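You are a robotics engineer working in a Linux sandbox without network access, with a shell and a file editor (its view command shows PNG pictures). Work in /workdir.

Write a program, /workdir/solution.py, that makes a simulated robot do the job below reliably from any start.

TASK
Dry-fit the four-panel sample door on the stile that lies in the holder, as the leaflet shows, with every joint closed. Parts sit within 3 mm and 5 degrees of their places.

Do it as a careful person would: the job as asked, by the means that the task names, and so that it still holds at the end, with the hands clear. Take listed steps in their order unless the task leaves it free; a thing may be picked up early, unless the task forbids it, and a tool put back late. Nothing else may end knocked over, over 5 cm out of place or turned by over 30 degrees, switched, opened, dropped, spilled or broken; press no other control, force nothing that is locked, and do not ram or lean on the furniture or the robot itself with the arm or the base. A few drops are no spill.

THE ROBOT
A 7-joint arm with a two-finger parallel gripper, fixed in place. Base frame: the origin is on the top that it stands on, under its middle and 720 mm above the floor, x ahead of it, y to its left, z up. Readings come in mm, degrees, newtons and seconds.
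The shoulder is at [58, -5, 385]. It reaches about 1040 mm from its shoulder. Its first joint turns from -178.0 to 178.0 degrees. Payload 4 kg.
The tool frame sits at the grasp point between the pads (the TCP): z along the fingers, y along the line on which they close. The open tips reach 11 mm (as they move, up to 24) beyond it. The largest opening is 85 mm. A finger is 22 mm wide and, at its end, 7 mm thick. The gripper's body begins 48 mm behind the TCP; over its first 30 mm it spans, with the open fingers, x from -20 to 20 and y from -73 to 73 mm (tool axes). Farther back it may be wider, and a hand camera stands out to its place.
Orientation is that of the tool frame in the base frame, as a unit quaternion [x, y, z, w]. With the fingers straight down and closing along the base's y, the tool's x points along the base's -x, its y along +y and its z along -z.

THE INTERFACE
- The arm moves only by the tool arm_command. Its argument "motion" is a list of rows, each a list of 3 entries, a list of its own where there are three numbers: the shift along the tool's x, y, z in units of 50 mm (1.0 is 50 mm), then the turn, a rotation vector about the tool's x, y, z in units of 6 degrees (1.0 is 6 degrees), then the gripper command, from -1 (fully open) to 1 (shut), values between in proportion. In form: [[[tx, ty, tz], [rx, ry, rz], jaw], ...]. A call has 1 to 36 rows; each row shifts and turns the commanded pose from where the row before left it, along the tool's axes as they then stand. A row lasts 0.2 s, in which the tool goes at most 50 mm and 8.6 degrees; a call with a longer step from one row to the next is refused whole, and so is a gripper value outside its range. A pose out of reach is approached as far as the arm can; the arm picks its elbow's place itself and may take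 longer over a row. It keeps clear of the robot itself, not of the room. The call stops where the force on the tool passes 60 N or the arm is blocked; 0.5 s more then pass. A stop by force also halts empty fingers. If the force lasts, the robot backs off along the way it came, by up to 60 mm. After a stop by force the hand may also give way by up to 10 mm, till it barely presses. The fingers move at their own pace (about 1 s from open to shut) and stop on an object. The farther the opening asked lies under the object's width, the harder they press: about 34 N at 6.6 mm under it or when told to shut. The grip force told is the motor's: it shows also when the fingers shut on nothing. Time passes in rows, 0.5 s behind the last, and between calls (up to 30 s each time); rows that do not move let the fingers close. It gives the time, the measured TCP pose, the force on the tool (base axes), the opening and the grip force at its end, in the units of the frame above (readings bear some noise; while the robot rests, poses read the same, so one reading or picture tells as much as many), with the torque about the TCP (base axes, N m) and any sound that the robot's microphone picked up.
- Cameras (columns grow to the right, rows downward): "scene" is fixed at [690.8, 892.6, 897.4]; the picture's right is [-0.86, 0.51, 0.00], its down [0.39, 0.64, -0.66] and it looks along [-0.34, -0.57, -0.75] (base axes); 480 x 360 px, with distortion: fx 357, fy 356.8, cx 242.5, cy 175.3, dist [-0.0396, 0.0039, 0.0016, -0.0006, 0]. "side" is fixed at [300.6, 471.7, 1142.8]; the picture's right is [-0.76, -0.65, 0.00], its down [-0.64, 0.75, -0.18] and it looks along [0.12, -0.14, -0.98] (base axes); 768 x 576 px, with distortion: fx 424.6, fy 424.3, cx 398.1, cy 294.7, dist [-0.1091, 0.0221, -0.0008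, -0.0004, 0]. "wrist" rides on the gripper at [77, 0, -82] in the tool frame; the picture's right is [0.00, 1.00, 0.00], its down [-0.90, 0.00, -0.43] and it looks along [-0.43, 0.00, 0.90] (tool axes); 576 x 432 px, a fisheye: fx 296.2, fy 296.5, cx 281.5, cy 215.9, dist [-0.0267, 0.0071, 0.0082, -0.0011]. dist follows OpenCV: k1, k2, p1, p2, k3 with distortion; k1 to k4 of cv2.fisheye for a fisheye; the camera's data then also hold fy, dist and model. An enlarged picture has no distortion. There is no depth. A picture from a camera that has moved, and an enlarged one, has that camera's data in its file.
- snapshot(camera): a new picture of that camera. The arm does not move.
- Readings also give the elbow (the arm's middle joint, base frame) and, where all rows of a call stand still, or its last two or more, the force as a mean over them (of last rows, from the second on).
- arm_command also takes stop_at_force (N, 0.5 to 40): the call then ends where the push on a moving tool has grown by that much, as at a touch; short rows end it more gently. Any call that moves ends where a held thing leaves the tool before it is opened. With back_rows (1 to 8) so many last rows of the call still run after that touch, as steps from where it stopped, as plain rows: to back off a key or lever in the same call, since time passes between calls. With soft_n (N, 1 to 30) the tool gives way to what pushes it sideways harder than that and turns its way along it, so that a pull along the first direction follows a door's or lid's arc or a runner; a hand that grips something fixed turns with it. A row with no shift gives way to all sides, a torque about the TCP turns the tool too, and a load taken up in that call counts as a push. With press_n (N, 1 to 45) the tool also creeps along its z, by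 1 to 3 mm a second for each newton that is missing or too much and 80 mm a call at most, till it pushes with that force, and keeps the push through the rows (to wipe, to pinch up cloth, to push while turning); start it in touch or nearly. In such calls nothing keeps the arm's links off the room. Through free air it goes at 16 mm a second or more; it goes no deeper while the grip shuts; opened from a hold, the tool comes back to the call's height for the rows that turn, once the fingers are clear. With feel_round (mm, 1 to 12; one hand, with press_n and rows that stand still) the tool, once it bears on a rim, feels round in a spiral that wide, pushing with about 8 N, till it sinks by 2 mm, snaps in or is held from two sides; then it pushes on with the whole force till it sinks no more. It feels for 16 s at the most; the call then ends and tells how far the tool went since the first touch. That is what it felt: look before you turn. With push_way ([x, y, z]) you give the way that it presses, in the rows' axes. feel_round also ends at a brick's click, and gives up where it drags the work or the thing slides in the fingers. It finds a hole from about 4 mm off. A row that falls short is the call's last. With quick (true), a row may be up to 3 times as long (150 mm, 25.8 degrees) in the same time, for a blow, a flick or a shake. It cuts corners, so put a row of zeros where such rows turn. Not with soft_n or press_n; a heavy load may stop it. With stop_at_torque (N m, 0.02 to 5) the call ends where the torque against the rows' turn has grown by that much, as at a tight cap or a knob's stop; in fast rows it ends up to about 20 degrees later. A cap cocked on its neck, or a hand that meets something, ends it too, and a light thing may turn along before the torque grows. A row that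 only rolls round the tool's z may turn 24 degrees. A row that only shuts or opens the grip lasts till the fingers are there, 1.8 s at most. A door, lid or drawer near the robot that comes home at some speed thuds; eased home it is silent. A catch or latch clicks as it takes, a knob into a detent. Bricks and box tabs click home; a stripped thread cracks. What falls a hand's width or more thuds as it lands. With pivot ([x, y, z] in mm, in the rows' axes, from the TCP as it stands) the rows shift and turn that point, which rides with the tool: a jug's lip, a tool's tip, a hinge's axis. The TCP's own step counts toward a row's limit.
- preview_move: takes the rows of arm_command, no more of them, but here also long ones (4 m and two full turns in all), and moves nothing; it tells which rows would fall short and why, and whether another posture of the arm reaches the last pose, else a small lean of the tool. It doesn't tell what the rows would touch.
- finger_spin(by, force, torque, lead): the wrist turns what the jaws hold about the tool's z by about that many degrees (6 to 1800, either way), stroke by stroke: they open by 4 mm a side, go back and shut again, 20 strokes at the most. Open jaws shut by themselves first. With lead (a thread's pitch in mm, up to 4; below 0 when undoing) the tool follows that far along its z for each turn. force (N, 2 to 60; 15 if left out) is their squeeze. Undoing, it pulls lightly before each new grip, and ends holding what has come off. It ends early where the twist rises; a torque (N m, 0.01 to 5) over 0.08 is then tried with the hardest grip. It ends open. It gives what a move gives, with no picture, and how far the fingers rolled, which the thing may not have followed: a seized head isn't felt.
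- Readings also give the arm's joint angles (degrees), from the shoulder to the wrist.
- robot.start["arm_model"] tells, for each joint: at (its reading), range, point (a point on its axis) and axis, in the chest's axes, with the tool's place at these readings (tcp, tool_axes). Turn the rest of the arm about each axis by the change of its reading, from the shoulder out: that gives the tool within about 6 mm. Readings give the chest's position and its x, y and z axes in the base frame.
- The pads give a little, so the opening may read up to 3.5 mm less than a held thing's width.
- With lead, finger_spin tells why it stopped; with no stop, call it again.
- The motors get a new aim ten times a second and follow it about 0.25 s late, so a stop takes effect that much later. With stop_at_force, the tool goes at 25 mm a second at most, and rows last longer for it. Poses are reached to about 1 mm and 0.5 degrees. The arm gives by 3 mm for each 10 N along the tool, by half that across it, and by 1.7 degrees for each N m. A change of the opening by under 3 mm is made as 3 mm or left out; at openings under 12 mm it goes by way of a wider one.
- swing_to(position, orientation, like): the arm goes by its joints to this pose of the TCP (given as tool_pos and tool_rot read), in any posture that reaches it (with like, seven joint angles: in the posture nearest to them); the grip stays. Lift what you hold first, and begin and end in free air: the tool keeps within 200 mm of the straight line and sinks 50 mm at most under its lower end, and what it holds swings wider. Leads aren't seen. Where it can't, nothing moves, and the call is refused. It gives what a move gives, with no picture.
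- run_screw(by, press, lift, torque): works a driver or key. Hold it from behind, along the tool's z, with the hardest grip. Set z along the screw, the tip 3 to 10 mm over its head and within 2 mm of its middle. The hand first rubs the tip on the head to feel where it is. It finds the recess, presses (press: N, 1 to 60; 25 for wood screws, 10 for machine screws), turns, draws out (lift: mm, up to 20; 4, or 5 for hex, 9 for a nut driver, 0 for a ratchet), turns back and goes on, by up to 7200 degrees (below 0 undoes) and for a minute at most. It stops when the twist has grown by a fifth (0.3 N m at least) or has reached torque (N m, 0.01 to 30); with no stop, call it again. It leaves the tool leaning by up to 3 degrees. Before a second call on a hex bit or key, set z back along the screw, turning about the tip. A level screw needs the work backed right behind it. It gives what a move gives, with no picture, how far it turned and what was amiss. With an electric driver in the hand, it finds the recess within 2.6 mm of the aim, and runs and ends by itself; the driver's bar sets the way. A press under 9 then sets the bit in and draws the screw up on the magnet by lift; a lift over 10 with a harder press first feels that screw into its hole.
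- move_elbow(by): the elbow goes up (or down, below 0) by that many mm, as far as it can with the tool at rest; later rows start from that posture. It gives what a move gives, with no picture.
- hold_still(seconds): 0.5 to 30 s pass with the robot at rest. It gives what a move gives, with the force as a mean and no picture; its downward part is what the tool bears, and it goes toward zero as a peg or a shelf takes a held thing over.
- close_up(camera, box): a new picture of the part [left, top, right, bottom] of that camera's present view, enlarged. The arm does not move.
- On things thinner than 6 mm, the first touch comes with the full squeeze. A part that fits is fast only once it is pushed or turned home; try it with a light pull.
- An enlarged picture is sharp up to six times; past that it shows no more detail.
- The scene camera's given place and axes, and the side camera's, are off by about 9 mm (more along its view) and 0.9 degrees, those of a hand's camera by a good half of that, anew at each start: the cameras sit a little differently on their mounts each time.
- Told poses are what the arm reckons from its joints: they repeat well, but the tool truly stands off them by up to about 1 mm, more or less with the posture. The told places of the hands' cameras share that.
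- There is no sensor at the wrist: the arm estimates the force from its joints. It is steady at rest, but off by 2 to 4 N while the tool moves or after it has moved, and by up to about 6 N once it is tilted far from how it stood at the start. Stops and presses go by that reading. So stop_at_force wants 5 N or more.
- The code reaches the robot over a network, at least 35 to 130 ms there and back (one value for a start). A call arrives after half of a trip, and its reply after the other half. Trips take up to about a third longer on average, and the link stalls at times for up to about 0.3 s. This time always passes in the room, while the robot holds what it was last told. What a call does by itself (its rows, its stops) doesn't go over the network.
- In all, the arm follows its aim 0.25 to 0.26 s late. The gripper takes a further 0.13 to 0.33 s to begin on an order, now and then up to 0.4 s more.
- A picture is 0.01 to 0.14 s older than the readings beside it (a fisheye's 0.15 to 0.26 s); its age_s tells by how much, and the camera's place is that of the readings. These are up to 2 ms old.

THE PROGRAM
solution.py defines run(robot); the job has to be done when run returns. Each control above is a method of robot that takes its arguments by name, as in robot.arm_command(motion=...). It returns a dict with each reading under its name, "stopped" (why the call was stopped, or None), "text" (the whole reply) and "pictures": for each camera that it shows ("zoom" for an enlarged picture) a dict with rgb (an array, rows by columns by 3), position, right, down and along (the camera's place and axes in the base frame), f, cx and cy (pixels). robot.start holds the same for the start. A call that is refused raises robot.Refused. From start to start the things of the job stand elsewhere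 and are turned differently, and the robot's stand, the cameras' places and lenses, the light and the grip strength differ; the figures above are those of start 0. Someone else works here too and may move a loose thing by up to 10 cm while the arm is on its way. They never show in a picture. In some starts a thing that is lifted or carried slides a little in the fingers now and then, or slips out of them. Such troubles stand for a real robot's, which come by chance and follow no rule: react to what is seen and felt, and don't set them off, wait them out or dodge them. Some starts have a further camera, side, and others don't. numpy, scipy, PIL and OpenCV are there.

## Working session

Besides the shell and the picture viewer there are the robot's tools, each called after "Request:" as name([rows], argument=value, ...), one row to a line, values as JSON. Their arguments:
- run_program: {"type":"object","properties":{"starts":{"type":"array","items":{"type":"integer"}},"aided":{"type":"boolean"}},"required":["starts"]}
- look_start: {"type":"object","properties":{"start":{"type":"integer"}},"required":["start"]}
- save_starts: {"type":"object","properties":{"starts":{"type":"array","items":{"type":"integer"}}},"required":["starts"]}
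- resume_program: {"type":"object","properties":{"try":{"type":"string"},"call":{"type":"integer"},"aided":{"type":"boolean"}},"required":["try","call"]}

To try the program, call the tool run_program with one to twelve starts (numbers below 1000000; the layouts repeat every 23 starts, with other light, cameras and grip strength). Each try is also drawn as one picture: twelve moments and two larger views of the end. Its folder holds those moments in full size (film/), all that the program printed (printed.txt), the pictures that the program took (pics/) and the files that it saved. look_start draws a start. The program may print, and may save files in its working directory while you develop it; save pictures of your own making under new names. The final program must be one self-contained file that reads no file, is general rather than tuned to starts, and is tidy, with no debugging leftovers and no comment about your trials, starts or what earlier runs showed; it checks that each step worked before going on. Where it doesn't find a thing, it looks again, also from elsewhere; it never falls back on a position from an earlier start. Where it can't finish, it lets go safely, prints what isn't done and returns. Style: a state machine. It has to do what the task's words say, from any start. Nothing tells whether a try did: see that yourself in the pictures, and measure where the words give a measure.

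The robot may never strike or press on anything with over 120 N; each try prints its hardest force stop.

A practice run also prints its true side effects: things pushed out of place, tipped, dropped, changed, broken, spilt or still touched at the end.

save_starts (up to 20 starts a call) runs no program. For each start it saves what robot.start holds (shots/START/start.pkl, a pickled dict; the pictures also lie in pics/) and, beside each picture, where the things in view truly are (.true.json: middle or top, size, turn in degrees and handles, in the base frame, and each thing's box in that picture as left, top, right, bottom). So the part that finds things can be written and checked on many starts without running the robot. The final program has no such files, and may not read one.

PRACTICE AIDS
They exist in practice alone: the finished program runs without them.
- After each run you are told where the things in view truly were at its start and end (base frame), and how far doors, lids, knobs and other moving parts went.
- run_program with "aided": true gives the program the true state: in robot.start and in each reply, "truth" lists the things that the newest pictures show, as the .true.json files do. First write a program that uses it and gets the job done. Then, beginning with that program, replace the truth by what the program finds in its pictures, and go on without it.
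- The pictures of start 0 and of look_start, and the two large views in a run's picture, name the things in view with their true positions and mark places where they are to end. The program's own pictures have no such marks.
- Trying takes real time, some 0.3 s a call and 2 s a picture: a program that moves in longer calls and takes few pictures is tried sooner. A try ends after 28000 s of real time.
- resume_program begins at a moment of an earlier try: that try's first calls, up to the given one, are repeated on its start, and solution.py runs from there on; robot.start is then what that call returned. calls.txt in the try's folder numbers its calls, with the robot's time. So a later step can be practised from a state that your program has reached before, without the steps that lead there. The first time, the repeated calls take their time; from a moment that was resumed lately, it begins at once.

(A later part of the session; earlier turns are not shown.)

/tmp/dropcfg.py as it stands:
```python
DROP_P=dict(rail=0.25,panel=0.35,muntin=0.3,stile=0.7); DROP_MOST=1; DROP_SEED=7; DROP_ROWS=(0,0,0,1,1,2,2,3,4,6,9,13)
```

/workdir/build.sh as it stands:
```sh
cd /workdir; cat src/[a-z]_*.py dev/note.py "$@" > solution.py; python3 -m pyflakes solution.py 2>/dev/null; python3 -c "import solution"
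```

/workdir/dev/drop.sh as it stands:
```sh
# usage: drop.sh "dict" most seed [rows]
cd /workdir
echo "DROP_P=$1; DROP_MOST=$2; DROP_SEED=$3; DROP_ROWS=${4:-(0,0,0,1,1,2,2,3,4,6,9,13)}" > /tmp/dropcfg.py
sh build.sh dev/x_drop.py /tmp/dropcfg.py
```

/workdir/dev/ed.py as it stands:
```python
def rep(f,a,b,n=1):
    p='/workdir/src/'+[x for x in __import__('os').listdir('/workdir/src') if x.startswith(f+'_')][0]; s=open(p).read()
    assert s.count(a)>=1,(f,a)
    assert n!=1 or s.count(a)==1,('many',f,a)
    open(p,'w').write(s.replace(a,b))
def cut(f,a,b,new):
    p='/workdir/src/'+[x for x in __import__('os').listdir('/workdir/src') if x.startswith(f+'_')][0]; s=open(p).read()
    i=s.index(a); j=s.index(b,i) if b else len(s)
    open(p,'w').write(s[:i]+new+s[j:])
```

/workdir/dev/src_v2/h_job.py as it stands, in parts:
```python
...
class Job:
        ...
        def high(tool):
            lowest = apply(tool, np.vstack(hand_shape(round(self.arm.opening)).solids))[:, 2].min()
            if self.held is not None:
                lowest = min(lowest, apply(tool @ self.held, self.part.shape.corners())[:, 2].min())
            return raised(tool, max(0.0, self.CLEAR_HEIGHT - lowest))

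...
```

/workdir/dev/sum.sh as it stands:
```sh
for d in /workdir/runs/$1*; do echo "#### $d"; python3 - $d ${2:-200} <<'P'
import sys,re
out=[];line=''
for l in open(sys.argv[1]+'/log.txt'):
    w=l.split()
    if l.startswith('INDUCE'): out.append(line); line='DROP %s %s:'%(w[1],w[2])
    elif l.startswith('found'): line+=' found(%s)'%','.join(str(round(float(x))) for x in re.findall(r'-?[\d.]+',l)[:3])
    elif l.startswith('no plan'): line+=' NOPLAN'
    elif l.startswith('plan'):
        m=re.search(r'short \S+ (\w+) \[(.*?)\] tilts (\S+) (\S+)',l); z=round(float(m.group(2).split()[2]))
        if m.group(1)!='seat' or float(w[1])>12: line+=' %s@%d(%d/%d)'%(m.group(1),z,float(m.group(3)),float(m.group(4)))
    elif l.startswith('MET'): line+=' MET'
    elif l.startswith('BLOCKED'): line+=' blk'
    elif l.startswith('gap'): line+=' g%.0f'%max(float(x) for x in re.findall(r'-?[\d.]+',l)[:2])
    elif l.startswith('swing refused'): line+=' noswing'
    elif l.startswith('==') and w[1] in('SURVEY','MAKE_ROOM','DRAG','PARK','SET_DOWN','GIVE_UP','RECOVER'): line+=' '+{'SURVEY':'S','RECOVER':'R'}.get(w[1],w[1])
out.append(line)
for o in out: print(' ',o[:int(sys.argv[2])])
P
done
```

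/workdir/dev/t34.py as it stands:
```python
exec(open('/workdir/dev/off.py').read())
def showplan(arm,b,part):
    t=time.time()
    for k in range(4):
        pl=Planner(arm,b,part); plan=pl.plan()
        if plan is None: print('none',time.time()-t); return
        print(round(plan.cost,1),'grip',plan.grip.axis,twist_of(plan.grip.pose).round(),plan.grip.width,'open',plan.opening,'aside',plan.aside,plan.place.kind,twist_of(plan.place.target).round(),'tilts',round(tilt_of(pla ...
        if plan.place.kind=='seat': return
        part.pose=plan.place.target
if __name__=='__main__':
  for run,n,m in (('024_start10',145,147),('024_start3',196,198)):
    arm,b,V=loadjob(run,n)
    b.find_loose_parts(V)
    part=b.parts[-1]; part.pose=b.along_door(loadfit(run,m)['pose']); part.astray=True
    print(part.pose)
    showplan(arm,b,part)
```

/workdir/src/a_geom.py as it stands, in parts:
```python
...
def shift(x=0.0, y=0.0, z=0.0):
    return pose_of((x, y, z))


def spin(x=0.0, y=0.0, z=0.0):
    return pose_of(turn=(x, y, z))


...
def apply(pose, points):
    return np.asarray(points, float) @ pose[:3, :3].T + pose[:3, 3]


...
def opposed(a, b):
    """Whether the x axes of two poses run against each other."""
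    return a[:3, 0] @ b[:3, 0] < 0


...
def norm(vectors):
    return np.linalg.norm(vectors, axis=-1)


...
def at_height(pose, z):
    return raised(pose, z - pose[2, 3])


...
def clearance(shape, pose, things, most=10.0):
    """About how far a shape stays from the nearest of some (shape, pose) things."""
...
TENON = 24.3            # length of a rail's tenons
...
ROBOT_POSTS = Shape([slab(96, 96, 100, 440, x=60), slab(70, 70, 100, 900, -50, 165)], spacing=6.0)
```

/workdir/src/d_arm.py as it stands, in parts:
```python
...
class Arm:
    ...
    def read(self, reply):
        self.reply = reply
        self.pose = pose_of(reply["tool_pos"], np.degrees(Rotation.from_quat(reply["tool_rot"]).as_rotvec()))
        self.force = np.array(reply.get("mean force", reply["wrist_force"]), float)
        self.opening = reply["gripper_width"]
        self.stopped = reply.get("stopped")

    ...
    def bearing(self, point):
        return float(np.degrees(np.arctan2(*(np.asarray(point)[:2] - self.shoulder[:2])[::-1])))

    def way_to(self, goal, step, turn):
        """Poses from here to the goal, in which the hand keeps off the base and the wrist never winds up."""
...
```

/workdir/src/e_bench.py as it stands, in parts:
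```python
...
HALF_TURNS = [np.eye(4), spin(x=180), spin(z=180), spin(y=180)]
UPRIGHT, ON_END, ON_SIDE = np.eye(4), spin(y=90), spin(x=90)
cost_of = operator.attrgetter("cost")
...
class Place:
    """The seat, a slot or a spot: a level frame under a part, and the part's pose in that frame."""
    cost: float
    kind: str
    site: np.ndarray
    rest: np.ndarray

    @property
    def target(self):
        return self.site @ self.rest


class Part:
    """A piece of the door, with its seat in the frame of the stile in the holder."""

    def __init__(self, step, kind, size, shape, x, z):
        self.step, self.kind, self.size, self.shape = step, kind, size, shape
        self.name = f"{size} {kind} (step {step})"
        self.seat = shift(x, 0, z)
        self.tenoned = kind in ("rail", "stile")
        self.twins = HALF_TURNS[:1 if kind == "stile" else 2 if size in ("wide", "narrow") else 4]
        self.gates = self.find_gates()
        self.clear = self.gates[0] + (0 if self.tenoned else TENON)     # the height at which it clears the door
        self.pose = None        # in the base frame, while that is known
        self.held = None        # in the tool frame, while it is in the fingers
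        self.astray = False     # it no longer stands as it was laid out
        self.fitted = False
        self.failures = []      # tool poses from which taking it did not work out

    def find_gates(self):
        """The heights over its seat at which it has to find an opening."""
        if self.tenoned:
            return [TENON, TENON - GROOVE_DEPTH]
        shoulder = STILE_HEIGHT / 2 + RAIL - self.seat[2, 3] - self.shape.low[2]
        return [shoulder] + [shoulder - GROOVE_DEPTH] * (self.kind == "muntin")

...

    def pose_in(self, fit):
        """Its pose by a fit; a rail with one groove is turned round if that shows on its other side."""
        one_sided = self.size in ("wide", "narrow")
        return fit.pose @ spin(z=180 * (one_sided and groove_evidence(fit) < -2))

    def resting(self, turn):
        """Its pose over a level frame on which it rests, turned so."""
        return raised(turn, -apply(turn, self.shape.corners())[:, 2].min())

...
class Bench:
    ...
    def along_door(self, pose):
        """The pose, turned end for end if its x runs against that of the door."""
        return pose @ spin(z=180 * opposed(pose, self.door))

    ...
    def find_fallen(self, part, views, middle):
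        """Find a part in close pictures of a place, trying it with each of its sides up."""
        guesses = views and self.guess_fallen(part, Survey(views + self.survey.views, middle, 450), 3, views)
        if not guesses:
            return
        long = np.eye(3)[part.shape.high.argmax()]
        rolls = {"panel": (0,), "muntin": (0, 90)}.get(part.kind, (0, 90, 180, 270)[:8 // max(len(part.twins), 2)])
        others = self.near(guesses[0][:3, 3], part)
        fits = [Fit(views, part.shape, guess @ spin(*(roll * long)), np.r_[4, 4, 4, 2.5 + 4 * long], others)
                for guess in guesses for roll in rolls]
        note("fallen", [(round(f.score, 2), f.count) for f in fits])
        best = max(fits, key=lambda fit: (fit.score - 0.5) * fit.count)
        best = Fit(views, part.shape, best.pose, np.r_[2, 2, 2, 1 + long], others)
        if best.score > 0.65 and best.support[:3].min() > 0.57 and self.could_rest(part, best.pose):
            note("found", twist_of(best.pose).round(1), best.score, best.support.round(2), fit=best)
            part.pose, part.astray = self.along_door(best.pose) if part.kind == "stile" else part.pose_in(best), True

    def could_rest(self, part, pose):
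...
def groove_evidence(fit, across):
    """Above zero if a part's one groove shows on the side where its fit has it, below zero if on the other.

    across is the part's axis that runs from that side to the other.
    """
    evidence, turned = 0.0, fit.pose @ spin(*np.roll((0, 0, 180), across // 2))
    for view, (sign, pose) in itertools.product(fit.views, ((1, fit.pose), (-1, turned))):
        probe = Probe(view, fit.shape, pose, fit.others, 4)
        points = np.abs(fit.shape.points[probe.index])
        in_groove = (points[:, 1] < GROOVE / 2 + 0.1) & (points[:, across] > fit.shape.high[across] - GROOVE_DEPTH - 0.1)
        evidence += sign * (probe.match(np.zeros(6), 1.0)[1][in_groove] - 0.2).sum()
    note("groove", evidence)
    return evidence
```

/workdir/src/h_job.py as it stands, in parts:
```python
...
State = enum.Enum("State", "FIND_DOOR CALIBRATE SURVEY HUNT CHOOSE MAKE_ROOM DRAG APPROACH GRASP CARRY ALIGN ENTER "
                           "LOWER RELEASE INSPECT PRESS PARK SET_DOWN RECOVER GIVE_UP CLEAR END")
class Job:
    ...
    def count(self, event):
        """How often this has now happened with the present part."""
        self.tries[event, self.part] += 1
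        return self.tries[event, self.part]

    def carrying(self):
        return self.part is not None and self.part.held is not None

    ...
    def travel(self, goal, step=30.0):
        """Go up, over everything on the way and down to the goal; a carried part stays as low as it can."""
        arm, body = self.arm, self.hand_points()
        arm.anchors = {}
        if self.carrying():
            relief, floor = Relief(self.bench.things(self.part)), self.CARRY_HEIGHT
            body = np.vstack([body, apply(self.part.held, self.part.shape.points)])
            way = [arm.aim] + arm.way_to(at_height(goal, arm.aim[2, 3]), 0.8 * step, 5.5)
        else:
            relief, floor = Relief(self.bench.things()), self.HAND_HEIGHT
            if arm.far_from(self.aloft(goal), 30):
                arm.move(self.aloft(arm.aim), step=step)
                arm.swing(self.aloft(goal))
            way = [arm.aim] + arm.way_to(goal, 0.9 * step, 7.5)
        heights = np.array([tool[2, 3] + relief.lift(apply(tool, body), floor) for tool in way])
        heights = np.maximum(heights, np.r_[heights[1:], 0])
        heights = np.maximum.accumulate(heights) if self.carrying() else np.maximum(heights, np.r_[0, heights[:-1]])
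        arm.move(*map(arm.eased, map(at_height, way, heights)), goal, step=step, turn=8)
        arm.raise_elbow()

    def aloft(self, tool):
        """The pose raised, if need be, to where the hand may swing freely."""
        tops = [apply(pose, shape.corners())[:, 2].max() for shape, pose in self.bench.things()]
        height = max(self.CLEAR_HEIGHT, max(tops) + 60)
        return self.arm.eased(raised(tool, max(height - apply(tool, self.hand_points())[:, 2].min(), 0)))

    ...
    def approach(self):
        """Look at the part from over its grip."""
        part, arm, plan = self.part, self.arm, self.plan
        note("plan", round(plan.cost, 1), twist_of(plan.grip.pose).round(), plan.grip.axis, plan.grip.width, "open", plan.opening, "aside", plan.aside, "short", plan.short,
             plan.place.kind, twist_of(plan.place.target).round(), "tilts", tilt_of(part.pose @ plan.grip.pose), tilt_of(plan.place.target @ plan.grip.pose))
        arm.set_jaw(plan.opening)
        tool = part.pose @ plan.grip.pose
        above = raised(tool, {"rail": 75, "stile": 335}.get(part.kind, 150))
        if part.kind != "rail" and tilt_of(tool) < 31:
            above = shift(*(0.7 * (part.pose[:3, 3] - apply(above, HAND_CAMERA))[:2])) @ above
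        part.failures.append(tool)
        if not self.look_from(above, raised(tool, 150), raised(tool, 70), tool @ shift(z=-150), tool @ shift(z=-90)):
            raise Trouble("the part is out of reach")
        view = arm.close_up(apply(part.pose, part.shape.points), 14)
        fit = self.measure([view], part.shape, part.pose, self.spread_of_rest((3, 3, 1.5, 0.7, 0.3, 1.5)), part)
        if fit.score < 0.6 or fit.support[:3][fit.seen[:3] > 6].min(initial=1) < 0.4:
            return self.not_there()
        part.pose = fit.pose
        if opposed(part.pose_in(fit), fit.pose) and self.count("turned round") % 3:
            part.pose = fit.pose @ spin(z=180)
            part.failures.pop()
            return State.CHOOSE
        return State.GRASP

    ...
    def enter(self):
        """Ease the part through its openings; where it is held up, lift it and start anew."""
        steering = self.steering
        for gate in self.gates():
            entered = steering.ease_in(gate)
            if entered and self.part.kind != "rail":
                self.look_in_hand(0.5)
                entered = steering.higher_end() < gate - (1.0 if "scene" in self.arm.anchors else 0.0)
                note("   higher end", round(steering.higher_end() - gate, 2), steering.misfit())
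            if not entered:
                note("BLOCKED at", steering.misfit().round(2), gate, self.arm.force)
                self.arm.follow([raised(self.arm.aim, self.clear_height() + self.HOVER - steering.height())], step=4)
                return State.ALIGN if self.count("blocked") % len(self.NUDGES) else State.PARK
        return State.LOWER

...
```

```bash
cd /workdir; cp -r src dev/src_v7; cat > /tmp/e1.py <<'E'
exec(open('/workdir/dev/ed.py').read())
rep('e','''        self.pose = None        # in the base frame, while that is known
        self.held = None        # in the tool frame, while it is in the fingers
''','''        self.last = None        # its pose in the base frame when that was last known
        self.known = False
        self.held = None        # its pose in the tool frame, while it is in the fingers
''')
rep('e','''    def find_gates(self):''','''    @property
    def pose(self):
        return self.last if self.known else None

    @pose.setter
    def pose(self, pose):
        self.known = pose is not None
        self.last = pose if self.known else self.last

    def find_gates(self):''')
cut('e','    def pose_in(self, fit):','    def resting(','''    def turn_in(self, fit):
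        """The half turn that sets a fit right, if the part has one groove and that shows on its other side."""
        across, doubt = {"wide": (0, 2), "narrow": (0, 2), "top": (2, 8)}.get(self.size, (None, None))
        return TURNED_OVER[across] if doubt and groove_evidence(fit, across) < -doubt else None

    def pose_in(self, fit):
        turn = self.turn_in(fit)
        return fit.pose if turn is None else fit.pose @ turn

    def likeliest(self, pose):
        """The pose or its reverse, end for end: the one in which the ends have moved less since they were seen."""
        ends = np.outer((-1, 1), (self.shape.high[0], 0, 0))
        return min((pose, pose @ spin(z=180)), key=lambda end: norm(apply(end, ends) - apply(self.last, ends)).sum())

''')
rep('e','''UPRIGHT, ON_END, ON_SIDE =''','''TURNED_OVER = {0: spin(z=180), 2: spin(x=180)}      # swaps the sides at the two ends of an axis
UPRIGHT, ON_END, ON_SIDE =''')
rep('e','''    evidence, turned = 0.0, fit.pose @ spin(*np.roll((0, 0, 180), across // 2))
''','''    evidence, turned = 0.0, fit.pose @ TURNED_OVER[across]
''')
rep('e','''            part.pose, part.astray = self.along_door(best.pose) if part.kind == "stile" else part.pose_in(best), True
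''','''            pose = part.pose_in(best)
            if part.kind == "stile":
                pose = self.along_door(pose) if part.last is None else part.likeliest(pose)
            part.pose, part.astray = pose, True
''')
rep('h','''        part.pose = fit.pose
        if opposed(part.pose_in(fit), fit.pose) and self.count("turned round") % 3:
            part.pose = fit.pose @ spin(z=180)
            part.failures.pop()
            return State.CHOOSE
''','''        part.pose, turn = fit.pose, part.turn_in(fit)
        if turn is not None and self.count("turned over") % 3:
            part.pose = fit.pose @ turn
            part.failures.pop()
            return State.CHOOSE
''')
rep('h','''        if self.carrying():
            part.pose, part.held, part.astray = None, None, True
''','''        if self.carrying():
            part.last, part.known, part.held, part.astray = arm.pose @ part.held, False, None, True
''')
rep('h','''            way = [arm.aim] + arm.way_to(at_height(goal, arm.aim[2, 3]), 0.8 * step, 5.5)
''','''            way = arm.way_to(at_height(goal, arm.aim[2, 3]), 0.8 * step, 5.5)
            way = [arm.aim, *map(self.off_the_robot, way[:-1]), way[-1]]
''')
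rep('h','''    def aloft(self, tool):''','''    def off_the_robot(self, tool):
        """The pose, moved outward till the carried part is clear of the robot."""
        part, outward = self.part, apply(spin(z=self.arm.bearing(tool[:3, 3])), (5, 0, 0))
        while clearance(part.shape, at_height(tool @ part.held, 250), [(ROBOT_POSTS, np.eye(4))], 20) < 20:
            tool = shift(*outward) @ tool
        return tool

    def aloft(self, tool):''')
rep('h','''                return State.ALIGN if self.count("blocked") % len(self.NUDGES) else State.PARK
''','''                if self.part.kind == "stile" and gate < TENON and self.count("no mortise") % 6 == 0:
                    self.part.held = self.part.held @ spin(z=180)   # it must be the wrong way round
                    return State.PARK
                return State.ALIGN if self.count("blocked") % len(self.NUDGES) else State.PARK
''')
E
python3 /tmp/e1.py; grep -n "opposed\|pose_in\|turn_in" src/*.py; grep -h "BLOCKED" runs/02[5-9]*/log.txt runs/03*/log.txt | head -40
```

```text
src/a_geom.py:62:def opposed(a, b):
src/a_geom.py:111:            planes.append(faces[np.unique(faces.round(4) + 0.0, axis=0, return_index=True)[1]])
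src/e_bench.py:85:    def turn_in(self, fit):
src/e_bench.py:90:    def pose_in(self, fit):
src/e_bench.py:91:        turn = self.turn_in(fit)
src/e_bench.py:268:        return pose @ spin(z=180 * opposed(pose, self.door))
src/e_bench.py:319:            pose = part.pose_in(best)
src/h_job.py:312:        part.pose, turn = fit.pose, part.turn_in(fit)
src/h_job.py:520:                return part.pose_in(best)
src/h_job.py:532:        if opposed(part.pose, seat):
BLOCKED at [ -1.38   0.38 147.17   0.2    0.97   0.27] 148.0 [-2.06 -0.27  3.76]
BLOCKED at [ 0.81  0.22 23.4   0.12 -0.35  0.43] 24.3 [0.46 1.65 5.53]
BLOCKED at [ 0.14 -0.16 23.2  -0.22 -0.    0.19] 24.3 [0.7 1.6 6.9]
BLOCKED at [ 0.52  1.11 23.09  0.04 -0.08  0.31] 24.3 [1.75 0.95 6.49]
BLOCKED at [ 0.   -1.8  22.98 -0.08  0.06  0.23] 24.3 [0.02 0.96 4.15]
BLOCKED at [ 1.69  0.02 22.64 -0.05  0.06  0.27] 24.3 [0.55 1.57 5.49]
BLOCKED at [-0.42 -0.15 22.52 -0.21  0.3   0.22] 24.3 [2.5  1.48 6.42]
BLOCKED at [ 0.42  0.38 22.79 -0.24 -0.15  0.12] 24.3 [1.34 0.73 6.04]
BLOCKED at [ 0.52  1.26 25.15 -0.46  0.12  0.1 ] 24.3 [ 2.21 -1.22  9.32]
BLOCKED at [ 0.46 -2.   22.84 -0.03 -0.23  0.39] 24.3 [1.26 1.8  6.11]
BLOCKED at [ 1.83 -0.44 23.24 -0.19  0.26  0.29] 24.3 [1.39 0.65 6.21]
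BLOCKED at [-2.45 -0.54 23.09 -0.46  0.15  0.36] 24.3 [1.24 1.94 6.61]
BLOCKED at [ 0.03 -0.72 24.21  0.36 -0.3   0.09] 24.3 [-0.86  0.42  5.71]
BLOCKED at [ 0.19  0.13 24.15  0.29 -0.11 -0.19] 24.3 [-0.83  0.72  6.96]
BLOCKED at [ 0.3   1.17 24.02  0.29 -0.3  -0.36] 24.3 [-0.51  0.86  5.88]
BLOCKED at [ 0.22 -1.43 23.7   0.24 -0.32 -0.29] 24.3 [ 0.07 -0.66  4.91]
BLOCKED at [ 0.59 -0.14 24.25  0.28 -0.31 -0.19] 24.3 [0.32 1.04 5.68]
BLOCKED at [-0.64  0.02 23.83  0.17 -0.4  -0.21] 24.3 [2.23 1.21 7.18]
BLOCKED at [-0.12 -0.04 23.86  0.33 -0.17 -0.17] 24.3 [-0.7   0.94  6.76]
BLOCKED at [-0.32  1.48 24.05  0.19 -0.2  -0.25] 24.3 [0.14 0.84 5.3 ]
BLOCKED at [-0.1  -2.09 23.74  0.09 -0.13  0.01] 24.3 [0.18 1.23 6.27]
BLOCKED at [ 1.86 -0.61 24.22 -0.03  0.09 -0.08] 24.3 [1.07 0.1  6.66]
BLOCKED at [-1.58  0.14 23.74  0.38 -0.32 -0.02] 24.3 [0.75 0.51 5.23]
BLOCKED at [ 0.01  0.66 24.29  0.36 -0.34  0.  ] 24.3 [0.97 0.9  6.03]
BLOCKED at [ 0.34  0.26 23.84  0.35 -0.42 -0.39] 24.3 [0.86 1.39 6.72]
BLOCKED at [ 0.18  0.81 24.17  0.22 -0.46 -0.4 ] 24.3 [1.05 0.21 6.79]
BLOCKED at [ 0.41 -1.34 24.08 -0.17 -0.1  -0.01] 24.3 [0.14 0.35 5.43]
BLOCKED at [ 0.7  -0.22 24.05  0.18 -0.16  0.06] 24.3 [ 1.57 -1.13  7.5 ]
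BLOCKED at [-0.47 -0.12 23.85  0.19 -0.38 -0.39] 24.3 [1.8  1.86 6.4 ]
BLOCKED at [ -1.04  -0.73 146.27   0.27   1.54  -0.02] 148.0 [-0.19 -1.81  0.28]
BLOCKED at [-2.22  0.05 60.2   0.36  2.33 -0.12] 63.5 [ 0.28 -1.48  4.9 ]
BLOCKED at [ -1.4   -0.29 146.53  -0.82   1.63  -0.14] 148.0 [-2.11 -0.04  2.79]
BLOCKED at [ -2.06   0.45 146.77   0.2    1.89  -0.17] 148.0 [-1.04 -0.1   3.94]
BLOCKED at [ -1.35   1.2  146.64  -0.25   1.72  -0.12] 148.0 [-1.69 -0.2   2.04]
BLOCKED at [ -1.6   -0.95 146.82  -0.11   1.73  -0.01] 148.0 [-0.39  0.81  2.95]
BLOCKED at [ -1.27   0.06 146.83  -0.34   1.52  -0.14] 148.0 [-0.16  0.8   2.62]
BLOCKED at [ -2.5    0.06 146.55  -0.27   1.74   0.24] 148.0 [-0.45  0.4   3.76]
BLOCKED at [ -1.46  -0.49 146.44   0.22   1.61   0.12] 148.0 [-0.94  0.85  3.18]
BLOCKED at [  0.08   2.54 148.05  -0.04  -0.23   0.17] 148.0 [-0.32 -0.03 11.59]
BLOCKED at [  0.07  -1.78 148.36  -0.15  -0.07   0.21] 148.0 [-0.79 -0.09 12.95]
```

```bash
cd /workdir; cat > /tmp/e1.py <<'E'
exec(open('/workdir/dev/ed.py').read())
rep('h','''                return part.pose_in(best)
''','''                return part.pose_in(best) if part.kind == "rail" else best.pose
''')
E
python3 /tmp/e1.py; grep -c "BLOCKED.*148.0" runs/02[5-9]*/log.txt runs/03*/log.txt | grep -v ":0"; sh dev/drop.sh "dict(stile=0.75)" 2 11
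```

```text
runs/025_start1/log.txt:1
runs/029_start27/log.txt:1
runs/031_start30/log.txt:28
runs/032_start25/log.txt:1
runs/032_start28/log.txt:1
runs/033_start23/log.txt:6
```

Request:
run_program(starts=[23,24,25,27,29,31], aided=true)

```text
start 23: the program ran to its end; ended at 1542 s after 891 calls; force stops 0; side effects: none; picture: runs/034_start23/film.png
truly, at the start (base frame, mm): door stile middle [368.0, 292.0, 20.0], turned 93.0 degrees; wide door rail middle [223.0, -103.0, 104.0], turned 92.0 degrees; lock rail middle [423.0, -96.0, 104.0], turned 92.0 degrees; narrow door rail middle [323.0, -99.0, 104.0], turned 92.0 degrees; short raised panel middle [395.0, 632.0, 47.0], turned 101.0 degrees; short raised panel middle [277.0, 609.0, 47.0], turned 101.0 degrees; short muntin middle [433.0, 411.0, 15.0], turned 85.0 degrees; long raised panel middle [336.0, 621.0, 47.0], turned 101.0 degrees; long raised panel middle [218.0, 597.0, 47.0], turned 101.0 degrees; long muntin middle [428.0, 190.0, 15.0], turned 95.0 degrees; door stile middle [265.0, 270.0, 32.0], turned 90.0 degrees; rail block middle [323.0, -99.0, 17.0], turned 92.0 degrees
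truly, at the end (base frame, mm): door stile middle [265.0, 271.0, 212.0], turned 90.0 degrees; wide door rail middle [265.0, 101.0, 122.0], turned 90.0 degrees; lock rail middle [265.0, 256.0, 122.0], turned 90.0 degrees; narrow door rail middle [265.0, 451.0, 122.0], turned 90.0 degrees; short raised panel middle [265.0, 181.0, 79.0], turned -90.0 degrees; short raised panel middle [265.0, 181.0, 164.0], turned -90.0 degrees; short muntin middle [265.0, 181.0, 122.0], turned 90.0 degrees; long raised panel middle [265.0, 356.0, 164.0], turned -90.0 degrees; long raised panel middle [265.0, 356.0, 79.0], turned 90.0 degrees; long muntin middle [265.0, 356.0, 122.0], turned 90.0 degrees; door stile middle [265.0, 271.0, 32.0], turned 90.0 degrees
CARRY: the arm stopped short: INDUCED DROP at row 2
CARRY: the arm stopped short: INDUCED DROP at row 6
The door is fitted, with every joint closed.

start 24: the program ran to its end; ended at 1284 s after 628 calls; force stops 0; side effects: none; picture: runs/034_start24/film.png
truly, at the start (base frame, mm): door stile middle [369.0, 289.0, 20.0], turned 91.0 degrees; wide door rail middle [181.0, -120.0, 104.0], turned 118.0 degrees; lock rail middle [357.0, -25.0, 104.0], turned 118.0 degrees; narrow door rail middle [269.0, -72.0, 104.0], turned 118.0 degrees; short raised panel middle [363.0, 677.0, 47.0], turned 113.0 degrees; short raised panel middle [253.0, 629.0, 47.0], turned 113.0 degrees; short muntin middle [423.0, 445.0, 15.0], turned 96.0 degrees; long raised panel middle [308.0, 653.0, 47.0], turned 113.0 degrees; long raised panel middle [198.0, 606.0, 47.0], turned 113.0 degrees; long muntin middle [431.0, 228.0, 15.0], turned 89.0 degrees; door stile middle [265.0, 270.0, 32.0], turned 90.0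 degrees
truly, at the end (base frame, mm): door stile middle [369.0, 289.0, 20.0], turned 91.0 degrees; wide door rail middle [266.0, 100.0, 122.0], turned 90.0 degrees; lock rail middle [266.0, 255.0, 122.0], turned 90.0 degrees; narrow door rail middle [266.0, 450.0, 122.0], turned 90.0 degrees; short raised panel middle [385.0, 728.0, 14.0], turned 113.0 degrees; short raised panel middle [265.0, 180.0, 79.0], turned -90.0 degrees; short muntin middle [266.0, 180.0, 122.0], turned 90.0 degrees; long raised panel middle [266.0, 355.0, 164.0], turned -90.0 degrees; long raised panel middle [266.0, 356.0, 79.0], turned -90.0 degrees; long muntin middle [266.0, 356.0, 122.0], turned 90.0 degrees; door stile middle [265.0, 270.0, 32.0], turned 90.0 degrees; panel stand middle [281.0, 641.0, 10.0], turned 113.0 degrees
CARRY: the arm stopped short: stopped in row 5: the held thing left the tool; the commanded pose is now the measured one
Not done, still to fit: short panel (step 5), top stile (step 6).

start 25: the program ran to its end; ended at 2854 s after 1564 calls; force stops 0; side effects: none; picture: runs/034_start25/film.png
truly, at the start (base frame, mm): door stile middle [365.0, -145.0, 20.0], turned 47.0 degrees; wide door rail middle [-55.0, -218.0, 104.0], turned 53.0 degrees; lock rail middle [105.0, -338.0, 104.0], turned 53.0 degrees; narrow door rail middle [25.0, -278.0, 104.0], turned 53.0 degrees; short raised panel middle [684.0, 148.0, 47.0], turned 61.0 degrees; short raised panel middle [579.0, 207.0, 47.0], turned 61.0 degrees; short muntin middle [537.0, -75.0, 15.0], turned 43.0 degrees; long raised panel middle [631.0, 178.0, 47.0], turned 61.0 degrees; long raised panel middle [526.0, 236.0, 47.0], turned 61.0 degrees; long muntin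 middle [341.0, -262.0, 15.0], turned 49.0 degrees; door stile middle [308.0, -67.0, 32.0], turned 45.0 degrees
truly, at the end (base frame, mm): door stile middle [309.0, -67.0, 212.0], turned 45.0 degrees; wide door rail middle [188.0, -187.0, 122.0], turned 45.0 degrees; lock rail middle [298.0, -77.0, 122.0], turned 45.0 degrees; narrow door rail middle [436.0, 61.0, 122.0], turned 45.0 degrees; short raised panel middle [245.0, -131.0, 79.0], turned -135.0 degrees; short raised panel middle [245.0, -130.0, 164.0], turned 45.0 degrees; short muntin middle [245.0, -131.0, 122.0], turned 45.0 degrees; long raised panel middle [368.0, -7.0, 164.0], turned 45.0 degrees; long raised panel middle [369.0, -7.0, 79.0], turned 45.0 degrees; long muntin middle [368.0, -7.0, 122.0], turned -135.0 degrees; door stile middle [308.0, -67.0, 32.0], turned 45.0 degrees
GRASP: the arm stopped short: stopped in row 8: the held thing left the tool; the commanded pose is now the measured one
CARRY: the arm stopped short: INDUCED DROP at row 2
CARRY: the arm stopped short: INDUCED DROP at row 1
ALIGN: the arm stopped short: stopped in row 3: the held thing left the tool; the commanded pose is now the measured one
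The door is fitted, with every joint closed.

start 27: the program ran to its end; ended at 1264 s after 627 calls; force stops 0; side effects: none; picture: runs/034_start27/film.png
truly, at the start (base frame, mm): door stile middle [367.0, 257.0, 20.0], turned 88.0 degrees; wide door rail middle [178.0, -50.0, 104.0], turned 68.0 degrees; lock rail middle [364.0, -125.0, 104.0], turned 68.0 degrees; narrow door rail middle [271.0, -88.0, 104.0], turned 68.0 degrees; short raised panel middle [355.0, 624.0, 47.0], turned 82.0 degrees; short raised panel middle [237.0, 641.0, 47.0], turned 82.0 degrees; short muntin middle [448.0, 425.0, 15.0], turned 88.0 degrees; long raised panel middle [296.0, 633.0, 47.0], turned 82.0 degrees; long raised panel middle [177.0, 650.0, 47.0], turned 82.0 degrees; long muntin middle [438.0, 151.0, 15.0], turned 87.0 degrees; door stile middle [265.0, 270.0, 32.0], turned 90.0 degrees; rail block middle [271.0, -88.0, 17.0], turned 68.0 degrees
truly, at the end (base frame, mm): door stile middle [266.0, 270.0, 212.0], turned 90.0 degrees; wide door rail middle [266.0, 101.0, 122.0], turned 90.0 degrees; lock rail middle [265.0, 256.0, 122.0], turned 90.0 degrees; narrow door rail middle [265.0, 451.0, 122.0], turned 90.0 degrees; short raised panel middle [265.0, 181.0, 79.0], turned -90.0 degrees; short raised panel middle [266.0, 181.0, 164.0], turned -90.0 degrees; short muntin middle [265.0, 180.0, 122.0], turned 90.0 degrees; long raised panel middle [265.0, 356.0, 164.0], turned 90.0 degrees; long raised panel middle [265.0, 356.0, 79.0], turned -90.0 degrees; long muntin middle [265.0, 356.0, 122.0], turned 90.0 degrees; door stile middle [265.0, 270.0, 32.0], turned 90.0 degrees
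CARRY: the arm stopped short: stopped in row 15: the held thing left the tool; the commanded pose is now the measured one
CARRY: the arm stopped short: INDUCED DROP at row 3
CARRY: the arm stopped short: INDUCED DROP at row 1
The door is fitted, with every joint closed.

start 29: the program ran to its end; ended at 1657 s after 760 calls; force stops 0; side effects: pd stile2 on the floor; picture: runs/034_start29/film.png
truly, at the start (base frame, mm): door stile middle [365.0, 259.0, 20.0], turned 92.0 degrees; wide door rail middle [204.0, -123.0, 104.0], turned 111.0 degrees; lock rail middle [390.0, -50.0, 104.0], turned 111.0 degrees; narrow door rail middle [297.0, -87.0, 104.0], turned 111.0 degrees; short raised panel middle [332.0, 587.0, 47.0], turned 82.0 degrees; short raised panel middle [213.0, 604.0, 47.0], turned 82.0 degrees; short muntin middle [429.0, 444.0, 15.0], turned 80.0 degrees; long raised panel middle [272.0, 595.0, 47.0], turned 82.0 degrees; long raised panel middle [153.0, 613.0, 47.0], turned 82.0 degrees; long muntin middle [425.0, 206.0, 15.0], turned 84.0 degrees; door stile middle [265.0, 270.0, 32.0], turned 90.0 degrees; leaflet middle [-41.0, 554.0, 133.0], turned 95.0 degrees; panel stand middle [243.0, 600.0, 10.0], turned 82.0 degrees
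truly, at the end (base frame, mm): door stile middle [961.0, 325.0, -707.0], turned 104.0 degrees; wide door rail middle [265.0, 101.0, 122.0], turned 90.0 degrees; lock rail middle [265.0, 256.0, 122.0], turned 90.0 degrees; narrow door rail middle [266.0, 451.0, 122.0], turned 90.0 degrees; short raised panel middle [266.0, 181.0, 164.0], turned -90.0 degrees; short raised panel middle [265.0, 181.0, 79.0], turned -90.0 degrees; short muntin middle [265.0, 181.0, 122.0], turned -90.0 degrees; long raised panel middle [265.0, 356.0, 79.0], turned -90.0 degrees; long raised panel middle [265.0, 355.0, 164.0], turned 90.0 degrees; long muntin middle [265.0, 356.0, 122.0], turned 90.0 degrees; door stile middle [265.0, 270.0, 32.0], turned 90.0 degrees; leaflet middle [-41.0, 554.0, 133.0], turned 95.0 degrees
GRASP: the arm stopped short: stopped in row 8: the held thing left the tool; the commanded pose is now the measured one
CARRY: the arm stopped short: INDUCED DROP at row 3
Not done, still to fit: top stile (step 6).

start 31: the program ran to its end; ended at 1508 s after 743 calls; force stops 0; side effects: pd stile2 on the floor; picture: runs/034_start31/film.png
truly, at the start (base frame, mm): door stile middle [357.0, 260.0, 20.0], turned 89.0 degrees; wide door rail middle [189.0, -48.0, 104.0], turned 91.0 degrees; lock rail middle [389.0, -45.0, 104.0], turned 91.0 degrees; narrow door rail middle [289.0, -46.0, 104.0], turned 91.0 degrees; short raised panel middle [346.0, 654.0, 47.0], turned 87.0 degrees; short raised panel middle [226.0, 661.0, 47.0], turned 87.0 degrees; short muntin middle [429.0, 420.0, 15.0], turned 74.0 degrees; long raised panel middle [286.0, 658.0, 47.0], turned 87.0 degrees; long raised panel middle [166.0, 665.0,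 47.0], turned 87.0 degrees; long muntin middle [430.0, 237.0, 15.0], turned 93.0 degrees; door stile middle [265.0, 270.0, 32.0], turned 90.0 degrees
truly, at the end (base frame, mm): door stile middle [916.0, 361.0, -707.0], turned 161.0 degrees; wide door rail middle [266.0, 100.0, 122.0], turned 90.0 degrees; lock rail middle [265.0, 255.0, 122.0], turned 90.0 degrees; narrow door rail middle [265.0, 450.0, 122.0], turned 90.0 degrees; short raised panel middle [265.0, 180.0, 164.0], turned -90.0 degrees; short raised panel middle [265.0, 180.0, 79.0], turned -90.0 degrees; short muntin middle [265.0, 180.0, 122.0], turned 90.0 degrees; long raised panel middle [265.0, 356.0, 164.0], turned -90.0 degrees; long raised panel middle [265.0, 356.0, 79.0], turned -90.0 degrees; long muntin middle [265.0, 355.0, 122.0], turned 90.0 degrees; door stile middle [265.0, 270.0, 32.0], turned 90.0 degrees; panel stand middle [256.0, 659.0, 10.0], turned 87.0 degrees; leaflet middle [17.0, 509.0, 133.0], turned 89.0 degrees
CARRY: the arm stopped short: INDUCED DROP at row 6
Not done, still to fit: top stile (step 6).
```

```bash
cd /workdir; sh dev/sum.sh 034 400; grep -n "INDUCE" -B12 -A6 runs/034_start31/log.txt | cut -c1-200 | tail -24
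```

```text
#### /workdir/runs/034_start23
   S g1 g1 g1 seat@79(15/14) blk blk blk blk g0 seat@79(19/19) blk blk blk blk blk blk blk blk blk g1 blk blk blk g0 g0 g1 g1
  DROP top stile: R S found(365,294,20)
  DROP top stile: R S found(379,302,13) spot@212(45/45) seat@212(59/29) spot@20(45/45) g2 g2
#### /workdir/runs/034_start24
   S g-1 g-1 g-1 seat@79(15/15) R S found(383,726,16) NOPLAN seat@79(29/30) g1 NOPLAN seat@79(14/15) g0 g0 g-0 NOPLAN g1 NOPLAN S found(382,726,15) NOPLAN MAKE_ROOM DRAG S found(383,726,14) NOPLAN S found(383,726,14) NOPLAN MAKE_ROOM DRAG S found(382,726,16) NOPLAN S found(382,725,16) NOPLAN MAKE_ROOM DRAG S found(382,725,14) NOPLAN S found(382,725,14) NOPLAN MAKE_ROOM DRAG S found(383,724,16) NOPLA
#### /workdir/runs/034_start25
   S g0 g1 g0 seat@79(15/14) g2 seat@79(29/29) g1 g0 g-0 R S found(580,210,47) g1 g1
  DROP top stile: R S found(315,-101,29) NOPLAN S found(345,-124,18) spot@212(57/34) seat@212(60/29)
  DROP top stile: R blk blk blk blk blk blk PARK S found(241,-362,20) blk blk blk blk blk blk PARK blk blk blk R S found(246,-10,13) NOPLAN MAKE_ROOM DRAG S found(271,15,14) NOPLAN S S S found(271,15,14) NOPLAN MAKE_ROOM DRAG S found(309,80,12) spot@212(54/34) seat@212(60/29) blk blk PARK g2 g2
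#### /workdir/runs/034_start27
   S g-1 g-1 g-1 seat@79(15/14) g0 seat@79(30/29) g0 g-0 R S found(430,313,14) g-0 g0 g1
  DROP top stile: R S found(368,259,20)
  DROP top stile: R S found(366,259,19) g2 g2
#### /workdir/runs/034_start29
   S g-1 g-1 g-1 seat@79(15/14) g0 seat@79(30/29) R S found(265,598,47) seat@79(33/29) g0 S g0 g0 g0 g1
  DROP top stile: R S S S S S S GIVE_UP
#### /workdir/runs/034_start31
   S g-1 g-2 g-1 seat@79(15/15) blk g1 seat@79(30/30) blk blk blk blk g0 g-0 g-0 g0 g1
  DROP top stile: R S S S S S S GIVE_UP
578-== CHOOSE long panel (step 5) 834.8 [44.6, 29.2, -0.5, 79.6, -14.0, 85.9, 138.0]
579-== APPROACH top stile (step 6) 834.8 [44.6, 29.2, -0.5, 79.6, -14.0, 85.9, 138.0]
580-plan 5.5 [  5.   0.  16. 179.   0. -19.] 1 26.0 open 42.0 aside 0 short 0 seat [265. 270. 212.   0.   0.  90.] tilts 11.99180558797222 12.005240714185618
581-swing [41.62 14.3   0.   97.96  9.12 76.04 44.26] [43.6, 14.2, 2.8, 98.1, 8.5, 75.9, 45.1] None [ 0.16 -0.3   0.27  0.02 -0.03  0.19]
582-   fit [ 0.74 -0.45  2.28 -0.03  0.12 -0.01] sup [1. 1. 1. 1. 1. 1.] seen [ 11. 176.  13. 174.  12.  88.] score 1.0 #183
583-groove 26.63632077745352
584-== GRASP top stile (step 6) 845.1 [43.6, 14.3, 2.9, 98.0, 8.5, 75.9, 45.2]
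585-   fit [ 0.   -0.19 -1.59  0.04  0.12 -0.03] sup [1. 1. 1. 1. 1. 1.] seen [  0. 101.  58.  95.  31.  54.] score 1.0 #184
586-opening 26.1 force [-0.03  0.91  0.59] off [ 0.42  0.26  0.18 -0.13  0.29 -0.32]
587-   fit [-0.01 -0.   -1.03  0.03  0.07  0.12] sup [1. 1. 1. 1. 1. 1.] seen [ 0. 44. 27. 39. 13. 23.] score 1.0 #185
588-   in hand [-0.47  0.3  -0.74  0.09  0.37 -0.22]
589-== CARRY top stile (step 6) 866.2 [48.7, 48.8, 1.1, 107.2, 12.9, 33.6, 29.8]
590:INDUCE top stile (step 6) 6
591:SHORT [-1.3 23.7  6.8 -0.  -0.1  0.3] [-0.3  -0.02  1.44] INDUCED DROP at row 6
592-== RECOVER top stile (step 6) 871.7 [53.4, 23.1, -3.1, 106.7, 9.1, 60.3, 28.4]
593-== INSPECT top stile (step 6) 878.8 [52.7, 17.0, -4.0, 98.6, 8.1, 74.3, 30.5]
594-swing [ 37.53  19.71   0.    85.27 -11.98  91.13 144.09] [35.5, 19.8, -2.6, 85.3, -11.3, 90.9, 143.3] None [ 0.1  -0.19  0.41 -0.07  0.04  0.26]
595-   fit [ 0.  0.  0.  0. -0.  0.] sup [0. 0. 0. 0. 0. 0.] seen [0. 0. 0. 0. 0. 0.] score 0.0 #186
596-   fit [ 0.85  0.22 -0.55 -0.01 -0.01  0.06] sup [0.84 0.85 0.96 0.81 0.86 0.87] seen [ 73. 267.  24.  84.  35. 175.] score 0.86 #187
597-   fit [ 0.15  0.36 -2.48 -1.45 -0.37 -0.1 ] sup [0.09 0.46 0.41 0.56 0.24 0.3 ] seen [ 35. 278. 140. 113.  55. 128.] score 0.43 #188
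```

View /workdir/runs/034_start24/film.png

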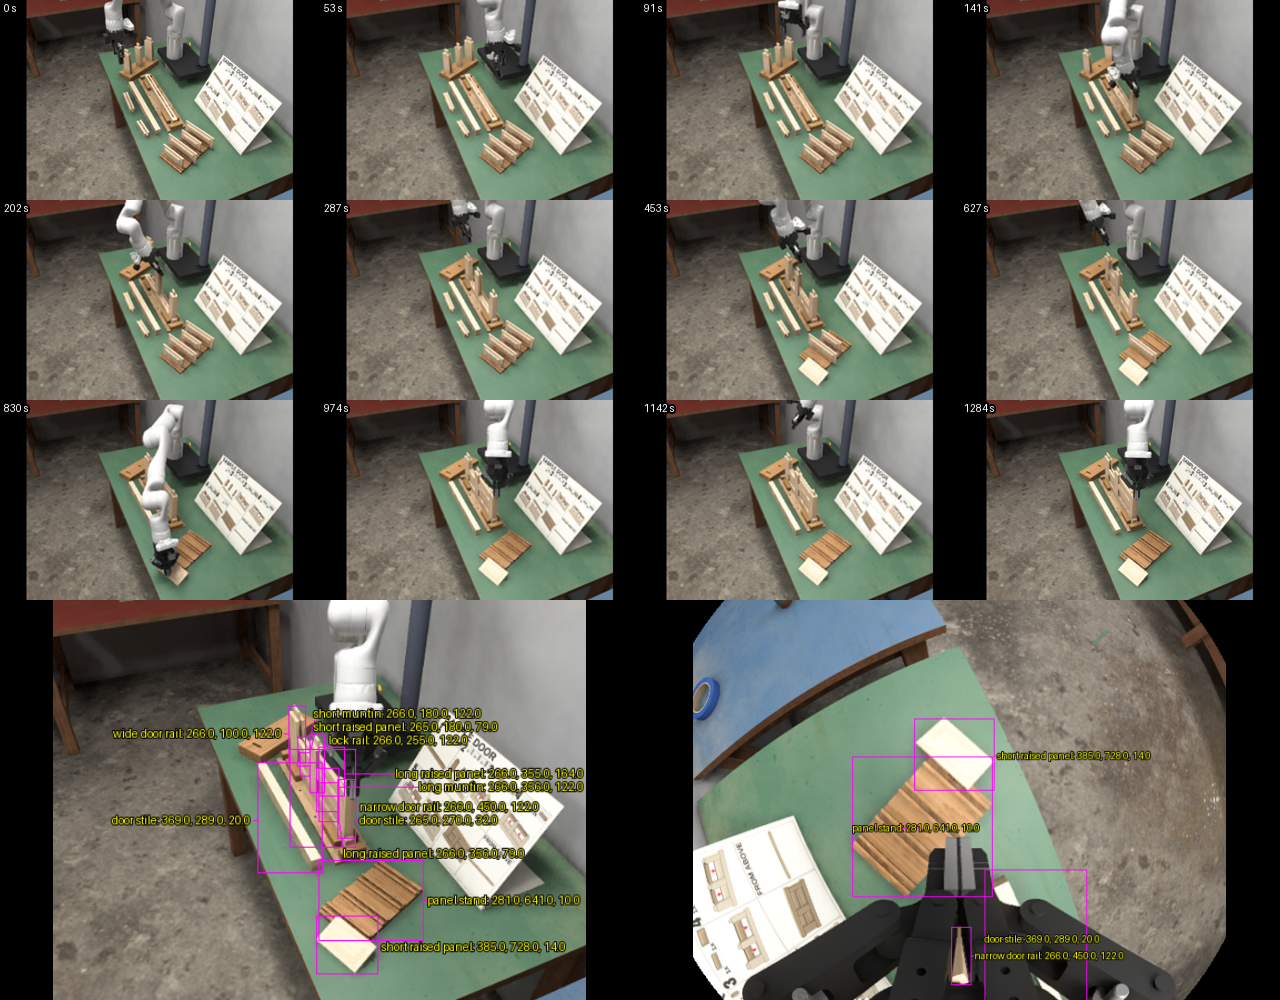

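```bash
cd /workdir; cat dev/t38.py dev/t40.py dev/t42.py; tail -12 dev/off.py; grep -n "DRAG" -A6 runs/034_start24/log.txt | cut -c1-220 | head -30; grep "^found" runs/034_start24/log.txt | cut -c1-120 | head -4
```

```text
# t38.py RUN [k-th found, default last]: plan offline for a found part
import re
src=open('/workdir/dev/t34.py').read().split("if __name__")[0]; exec(src)
def found(run,k=-1):
    L=open(f'/workdir/runs/{run}/log.txt').read().split('\n'); out=[]
    for l in L:
        if l.startswith('survey'): n=int(l.split('#')[1])
        if l.startswith('hunt'): name=l[5:l.index(')')+1]
        if l.startswith('found'): out.append((n,int(l.split('#')[1]),name))
    n,m,name=out[k]
    arm,b,V=loadjob(run,n)
    b.find_loose_parts(V)
    part=[p for p in b.parts if p.name==name][0]; part.pose=loadfit(run,m)['pose']; part.astray=True
    if part.kind=='stile': part.pose=b.along_door(part.pose)
    return arm,b,part
if __name__=='__main__':
    arm,b,part=found(sys.argv[1],int(sys.argv[2]) if len(sys.argv)>2 else -1)
    print(sys.argv[1],part.name,twist_of(part.pose)); showplan(arm,b,part)
import sys
A=sys.argv[1:]; sys.argv=['x']
src=open('/workdir/dev/t38.py').read().split("if __name__=='__main__':\n    arm")[0]; exec(src)
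arm,b,part=found(A[0],int(A[1]) if len(A)>1 else -1)
pl=Planner(arm,b,part); here=Place(0,'here',part.pose,np.eye(4))
print(part.name,part.pose[:3].round(2).tolist())
for s,p in pl.things:
    d=clearance(part.shape,part.pose,[(s,p)],30)
    if d<30: print(s.high,twist_of(p),round(d,1))
for name,G in (('any',pl.any_grips),('slight',pl.slight_grips)):
    R=[(g,t) for g in G for t in range(len(part.twins)) if pl.within_reach(part.pose@part.twins[t]@g.pose)]
    E=[(g,t) for g,t in R if pl.entry(here,t,g)]
    print(name,len(G),'reach',len(R),'entry',len(E),'onward',[sum(bool(pl.onward(g,k)) for g,t in E[:12]) for k in (1,2,3)])
print([(p.kind,twist_of(p.site)[[0,1,5]].round().tolist(),round(p.rest[2,3]),[bool(pl.route(p,k)) for k in (0,1)]) for p in pl.places[::4]][:14])
import sys
A=sys.argv[1:]; sys.argv=['x']
src=open('/workdir/dev/t38.py').read().split("if __name__=='__main__':\n    arm")[0]; exec(src)
arm,b,part=found(A[0],int(A[1]) if len(A)>1 else -1)
t=time.time(); w=Planner(arm,b,part).dragging(); print('drag',w and [twist_of(x) for x in w],time.time()-t)
bl=[(part.shape,part.pose)]
for o in b.in_the_way(part,bl,30):
    t=time.time(); p=Planner(arm,b,o).removal(bl+b.way_in(part)[:1]); print(o.name,p and (p.cost,twist_of(p.grip.pose),twist_of(p.place.target)),time.time()-t)
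    if p: o.pose=p.place.target
showplan(arm,b,part)
    vs=[]
    for x in L:
        v=View.__new__(View); v.__dict__.update(x); v.rgb=cv2.imdecode(x['jpg'],1).astype(np.float32); v.blurred={}; v.unblocked=None
        v.blockers=[(_sh(s),p,m) for s,p,m in x['blockers']]; vs.append(v)
    return vs
def loadjob(run,n=None):
    f=sorted(glob.glob('/workdir/runs/%s/job%s.pkl'%(run,'*' if n is None else '%03d'%n)))[0]
    d=pickle.load(open(f,'rb')); s=int(run.split('start')[1])%23
    r=R(); r.start=pickle.load(open(f'/workdir/shots/{s if s<12 else 0}/start.pkl','rb')); arm=Arm(r); arm.mounts=d['mount'] if isinstance(d['mount'],dict) else {'wrist':d['mount']}
    b=Bench(); b.door=d['door']; b.fixtures={_sh(k):v for k,v in d['fixtures'].items()}
    for p,(pose,a,f) in zip(b.parts,d['parts']): p.pose,p.astray,p.fitted=pose,a,f
    return arm,b,_views(d['views'])
480:== DRAG short panel (step 5) 811.2 [59.0, 39.6, -12.6, 79.5, 14.1, 37.2, -10.2]
481-drag [ 382.  716.   50. -114. -114.  -24.] [ 417.  736.   50. -114. -114.  -24.]
482-touched 1.9428923096585677 [2.7 1.1 1.5] stopped in row 8: the force on the tool changed by as much as was asked; the commanded pose now lies on the row's line, as far along as the tool got
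483-pressed 2.1428923096585635 [2.5 1.  3.4] None
484-dragged [-0.97 -1.39  0.4   0.35 -0.66 -0.12] [ 1.2 -1.2 -0.5] None
485-== SURVEY short panel (step 5) 832.1 [54.4, 78.9, -24.5, 30.0, 13.4, 52.8, 28.7]
486-swing [ -33.99   -3.33    0.    119.62   24.3    79.74 -128.2 ] [-30.2, -3.4, 3.9, 119.7, 24.5, 79.9, -128.3] None [-0.25  0.21 -0.21 -0.07 -0.   -0.02]
--
518:== DRAG short panel (step 5) 908.1 [54.3, 43.0, -21.2, 77.1, 23.4, 38.6, -16.6]
519-drag [ 383.  716.   48. -114. -114.  -24.] [ 417.  736.   48. -114. -114.  -24.]
520-touched 3.647704793059937 [ 3.5 -0.1 -1. ] stopped in row 7: the force on the tool changed by as much as was asked; the commanded pose now lies on the row's line, as far along as the tool got
521-pressed 3.647704793059937 [ 2.8 -0.7  0.5] None
522-dragged [ 0.98 -0.97 -1.59  0.06 -0.09  0.07] [ 1.5 -0.8 -0.9] None
523-== SURVEY short panel (step 5) 927.9 [52.5, 79.7, -33.5, 30.8, 24.0, 52.4, 25.1]
524-swing [  71.21   -3.94    0.    120.17   24.13   80.01 -128.65] [61.9, -3.9, -8.4, 120.0, 23.9, 79.5, -127.6] None [ 0.37 -0.06 -0.22  0.18 -0.15 -0.02]
--
557:== DRAG short panel (step 5) 1013.1 [58.5, 40.3, -12.7, 79.1, 13.6, 36.6, -9.6]
558-drag [ 382.  716.   50. -114. -114.  -24.] [ 417.  736.   50. -114. -114.  -24.]
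559-touched 1.0192925242163469 [ 1.5 -0.4 -1. ] stopped in row 8: the force on the tool changed by as much as was asked; the commanded pose now lies on the row's line, as far along as the tool got
560-pressed 1.1192925242163483 [ 2.1 -0.9  1. ] None
561-dragged [-1.3  -1.26  1.15  0.41 -0.25 -0.03] [ 1.6 -1.8 -0.6] None
562-== SURVEY short panel (step 5) 1033.4 [54.2, 78.7, -24.4, 30.8, 13.1, 52.0, 28.7]
563-swing [ -33.99   -3.33    0.    119.62   24.3    79.74 -128.2 ] [-25.9, -3.5, 8.1, 119.7, 24.6, 80.0, -128.4] None [ 0.58  0.33  0.23 -0.17 -0.02 -0.05]
--
595:== DRAG short panel (step 5) 1107.9 [54.2, 42.8, -21.1, 77.5, 23.2, 38.7, -16.4]
596-drag [ 382.  715.   49. -114. -114.  -24.] [ 417.  735.   49. -114. -114.  -24.]
597-touched 3.2102958858721067 [3.1 0.  0.1] stopped in row 8: the force on the tool changed by as much as was asked; the commanded pose now lies on the row's line, as far along as the tool got
598-pressed 3.310295885872108 [ 3.9 -0.4  1.6] None
599-dragged [-0.26 -1.53 -2.1   0.1  -0.17  0.24] [1.5 0.9 0.8] None
600-== SURVEY short panel (step 5) 1127.8 [52.5, 79.3, -32.8, 31.6, 23.2, 52.1, 25.0]
found [383.3 725.6  15.5 -42.6 -65.   98.2] 0.8306254479998516 [0.82 0.84 0.83 0.84 0.82 0.86] #52
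found [382.5 725.7  15.3  61.8 -40.4 -58. ] 0.8844154599399097 [0.83 0.9  0.91 0.93 0.9  0.92] #127
found [382.9 725.9  14.2  62.6 -40.9 -57.8] 0.8233351933562637 [0.84 0.84 0.8  0.86 0.81 0.87] #130
found [382.8 726.1  13.9 -44.8 -69.   96.1] 0.8395863901545518 [0.83 0.87 0.84 0.9  0.83 0.89] #133
```

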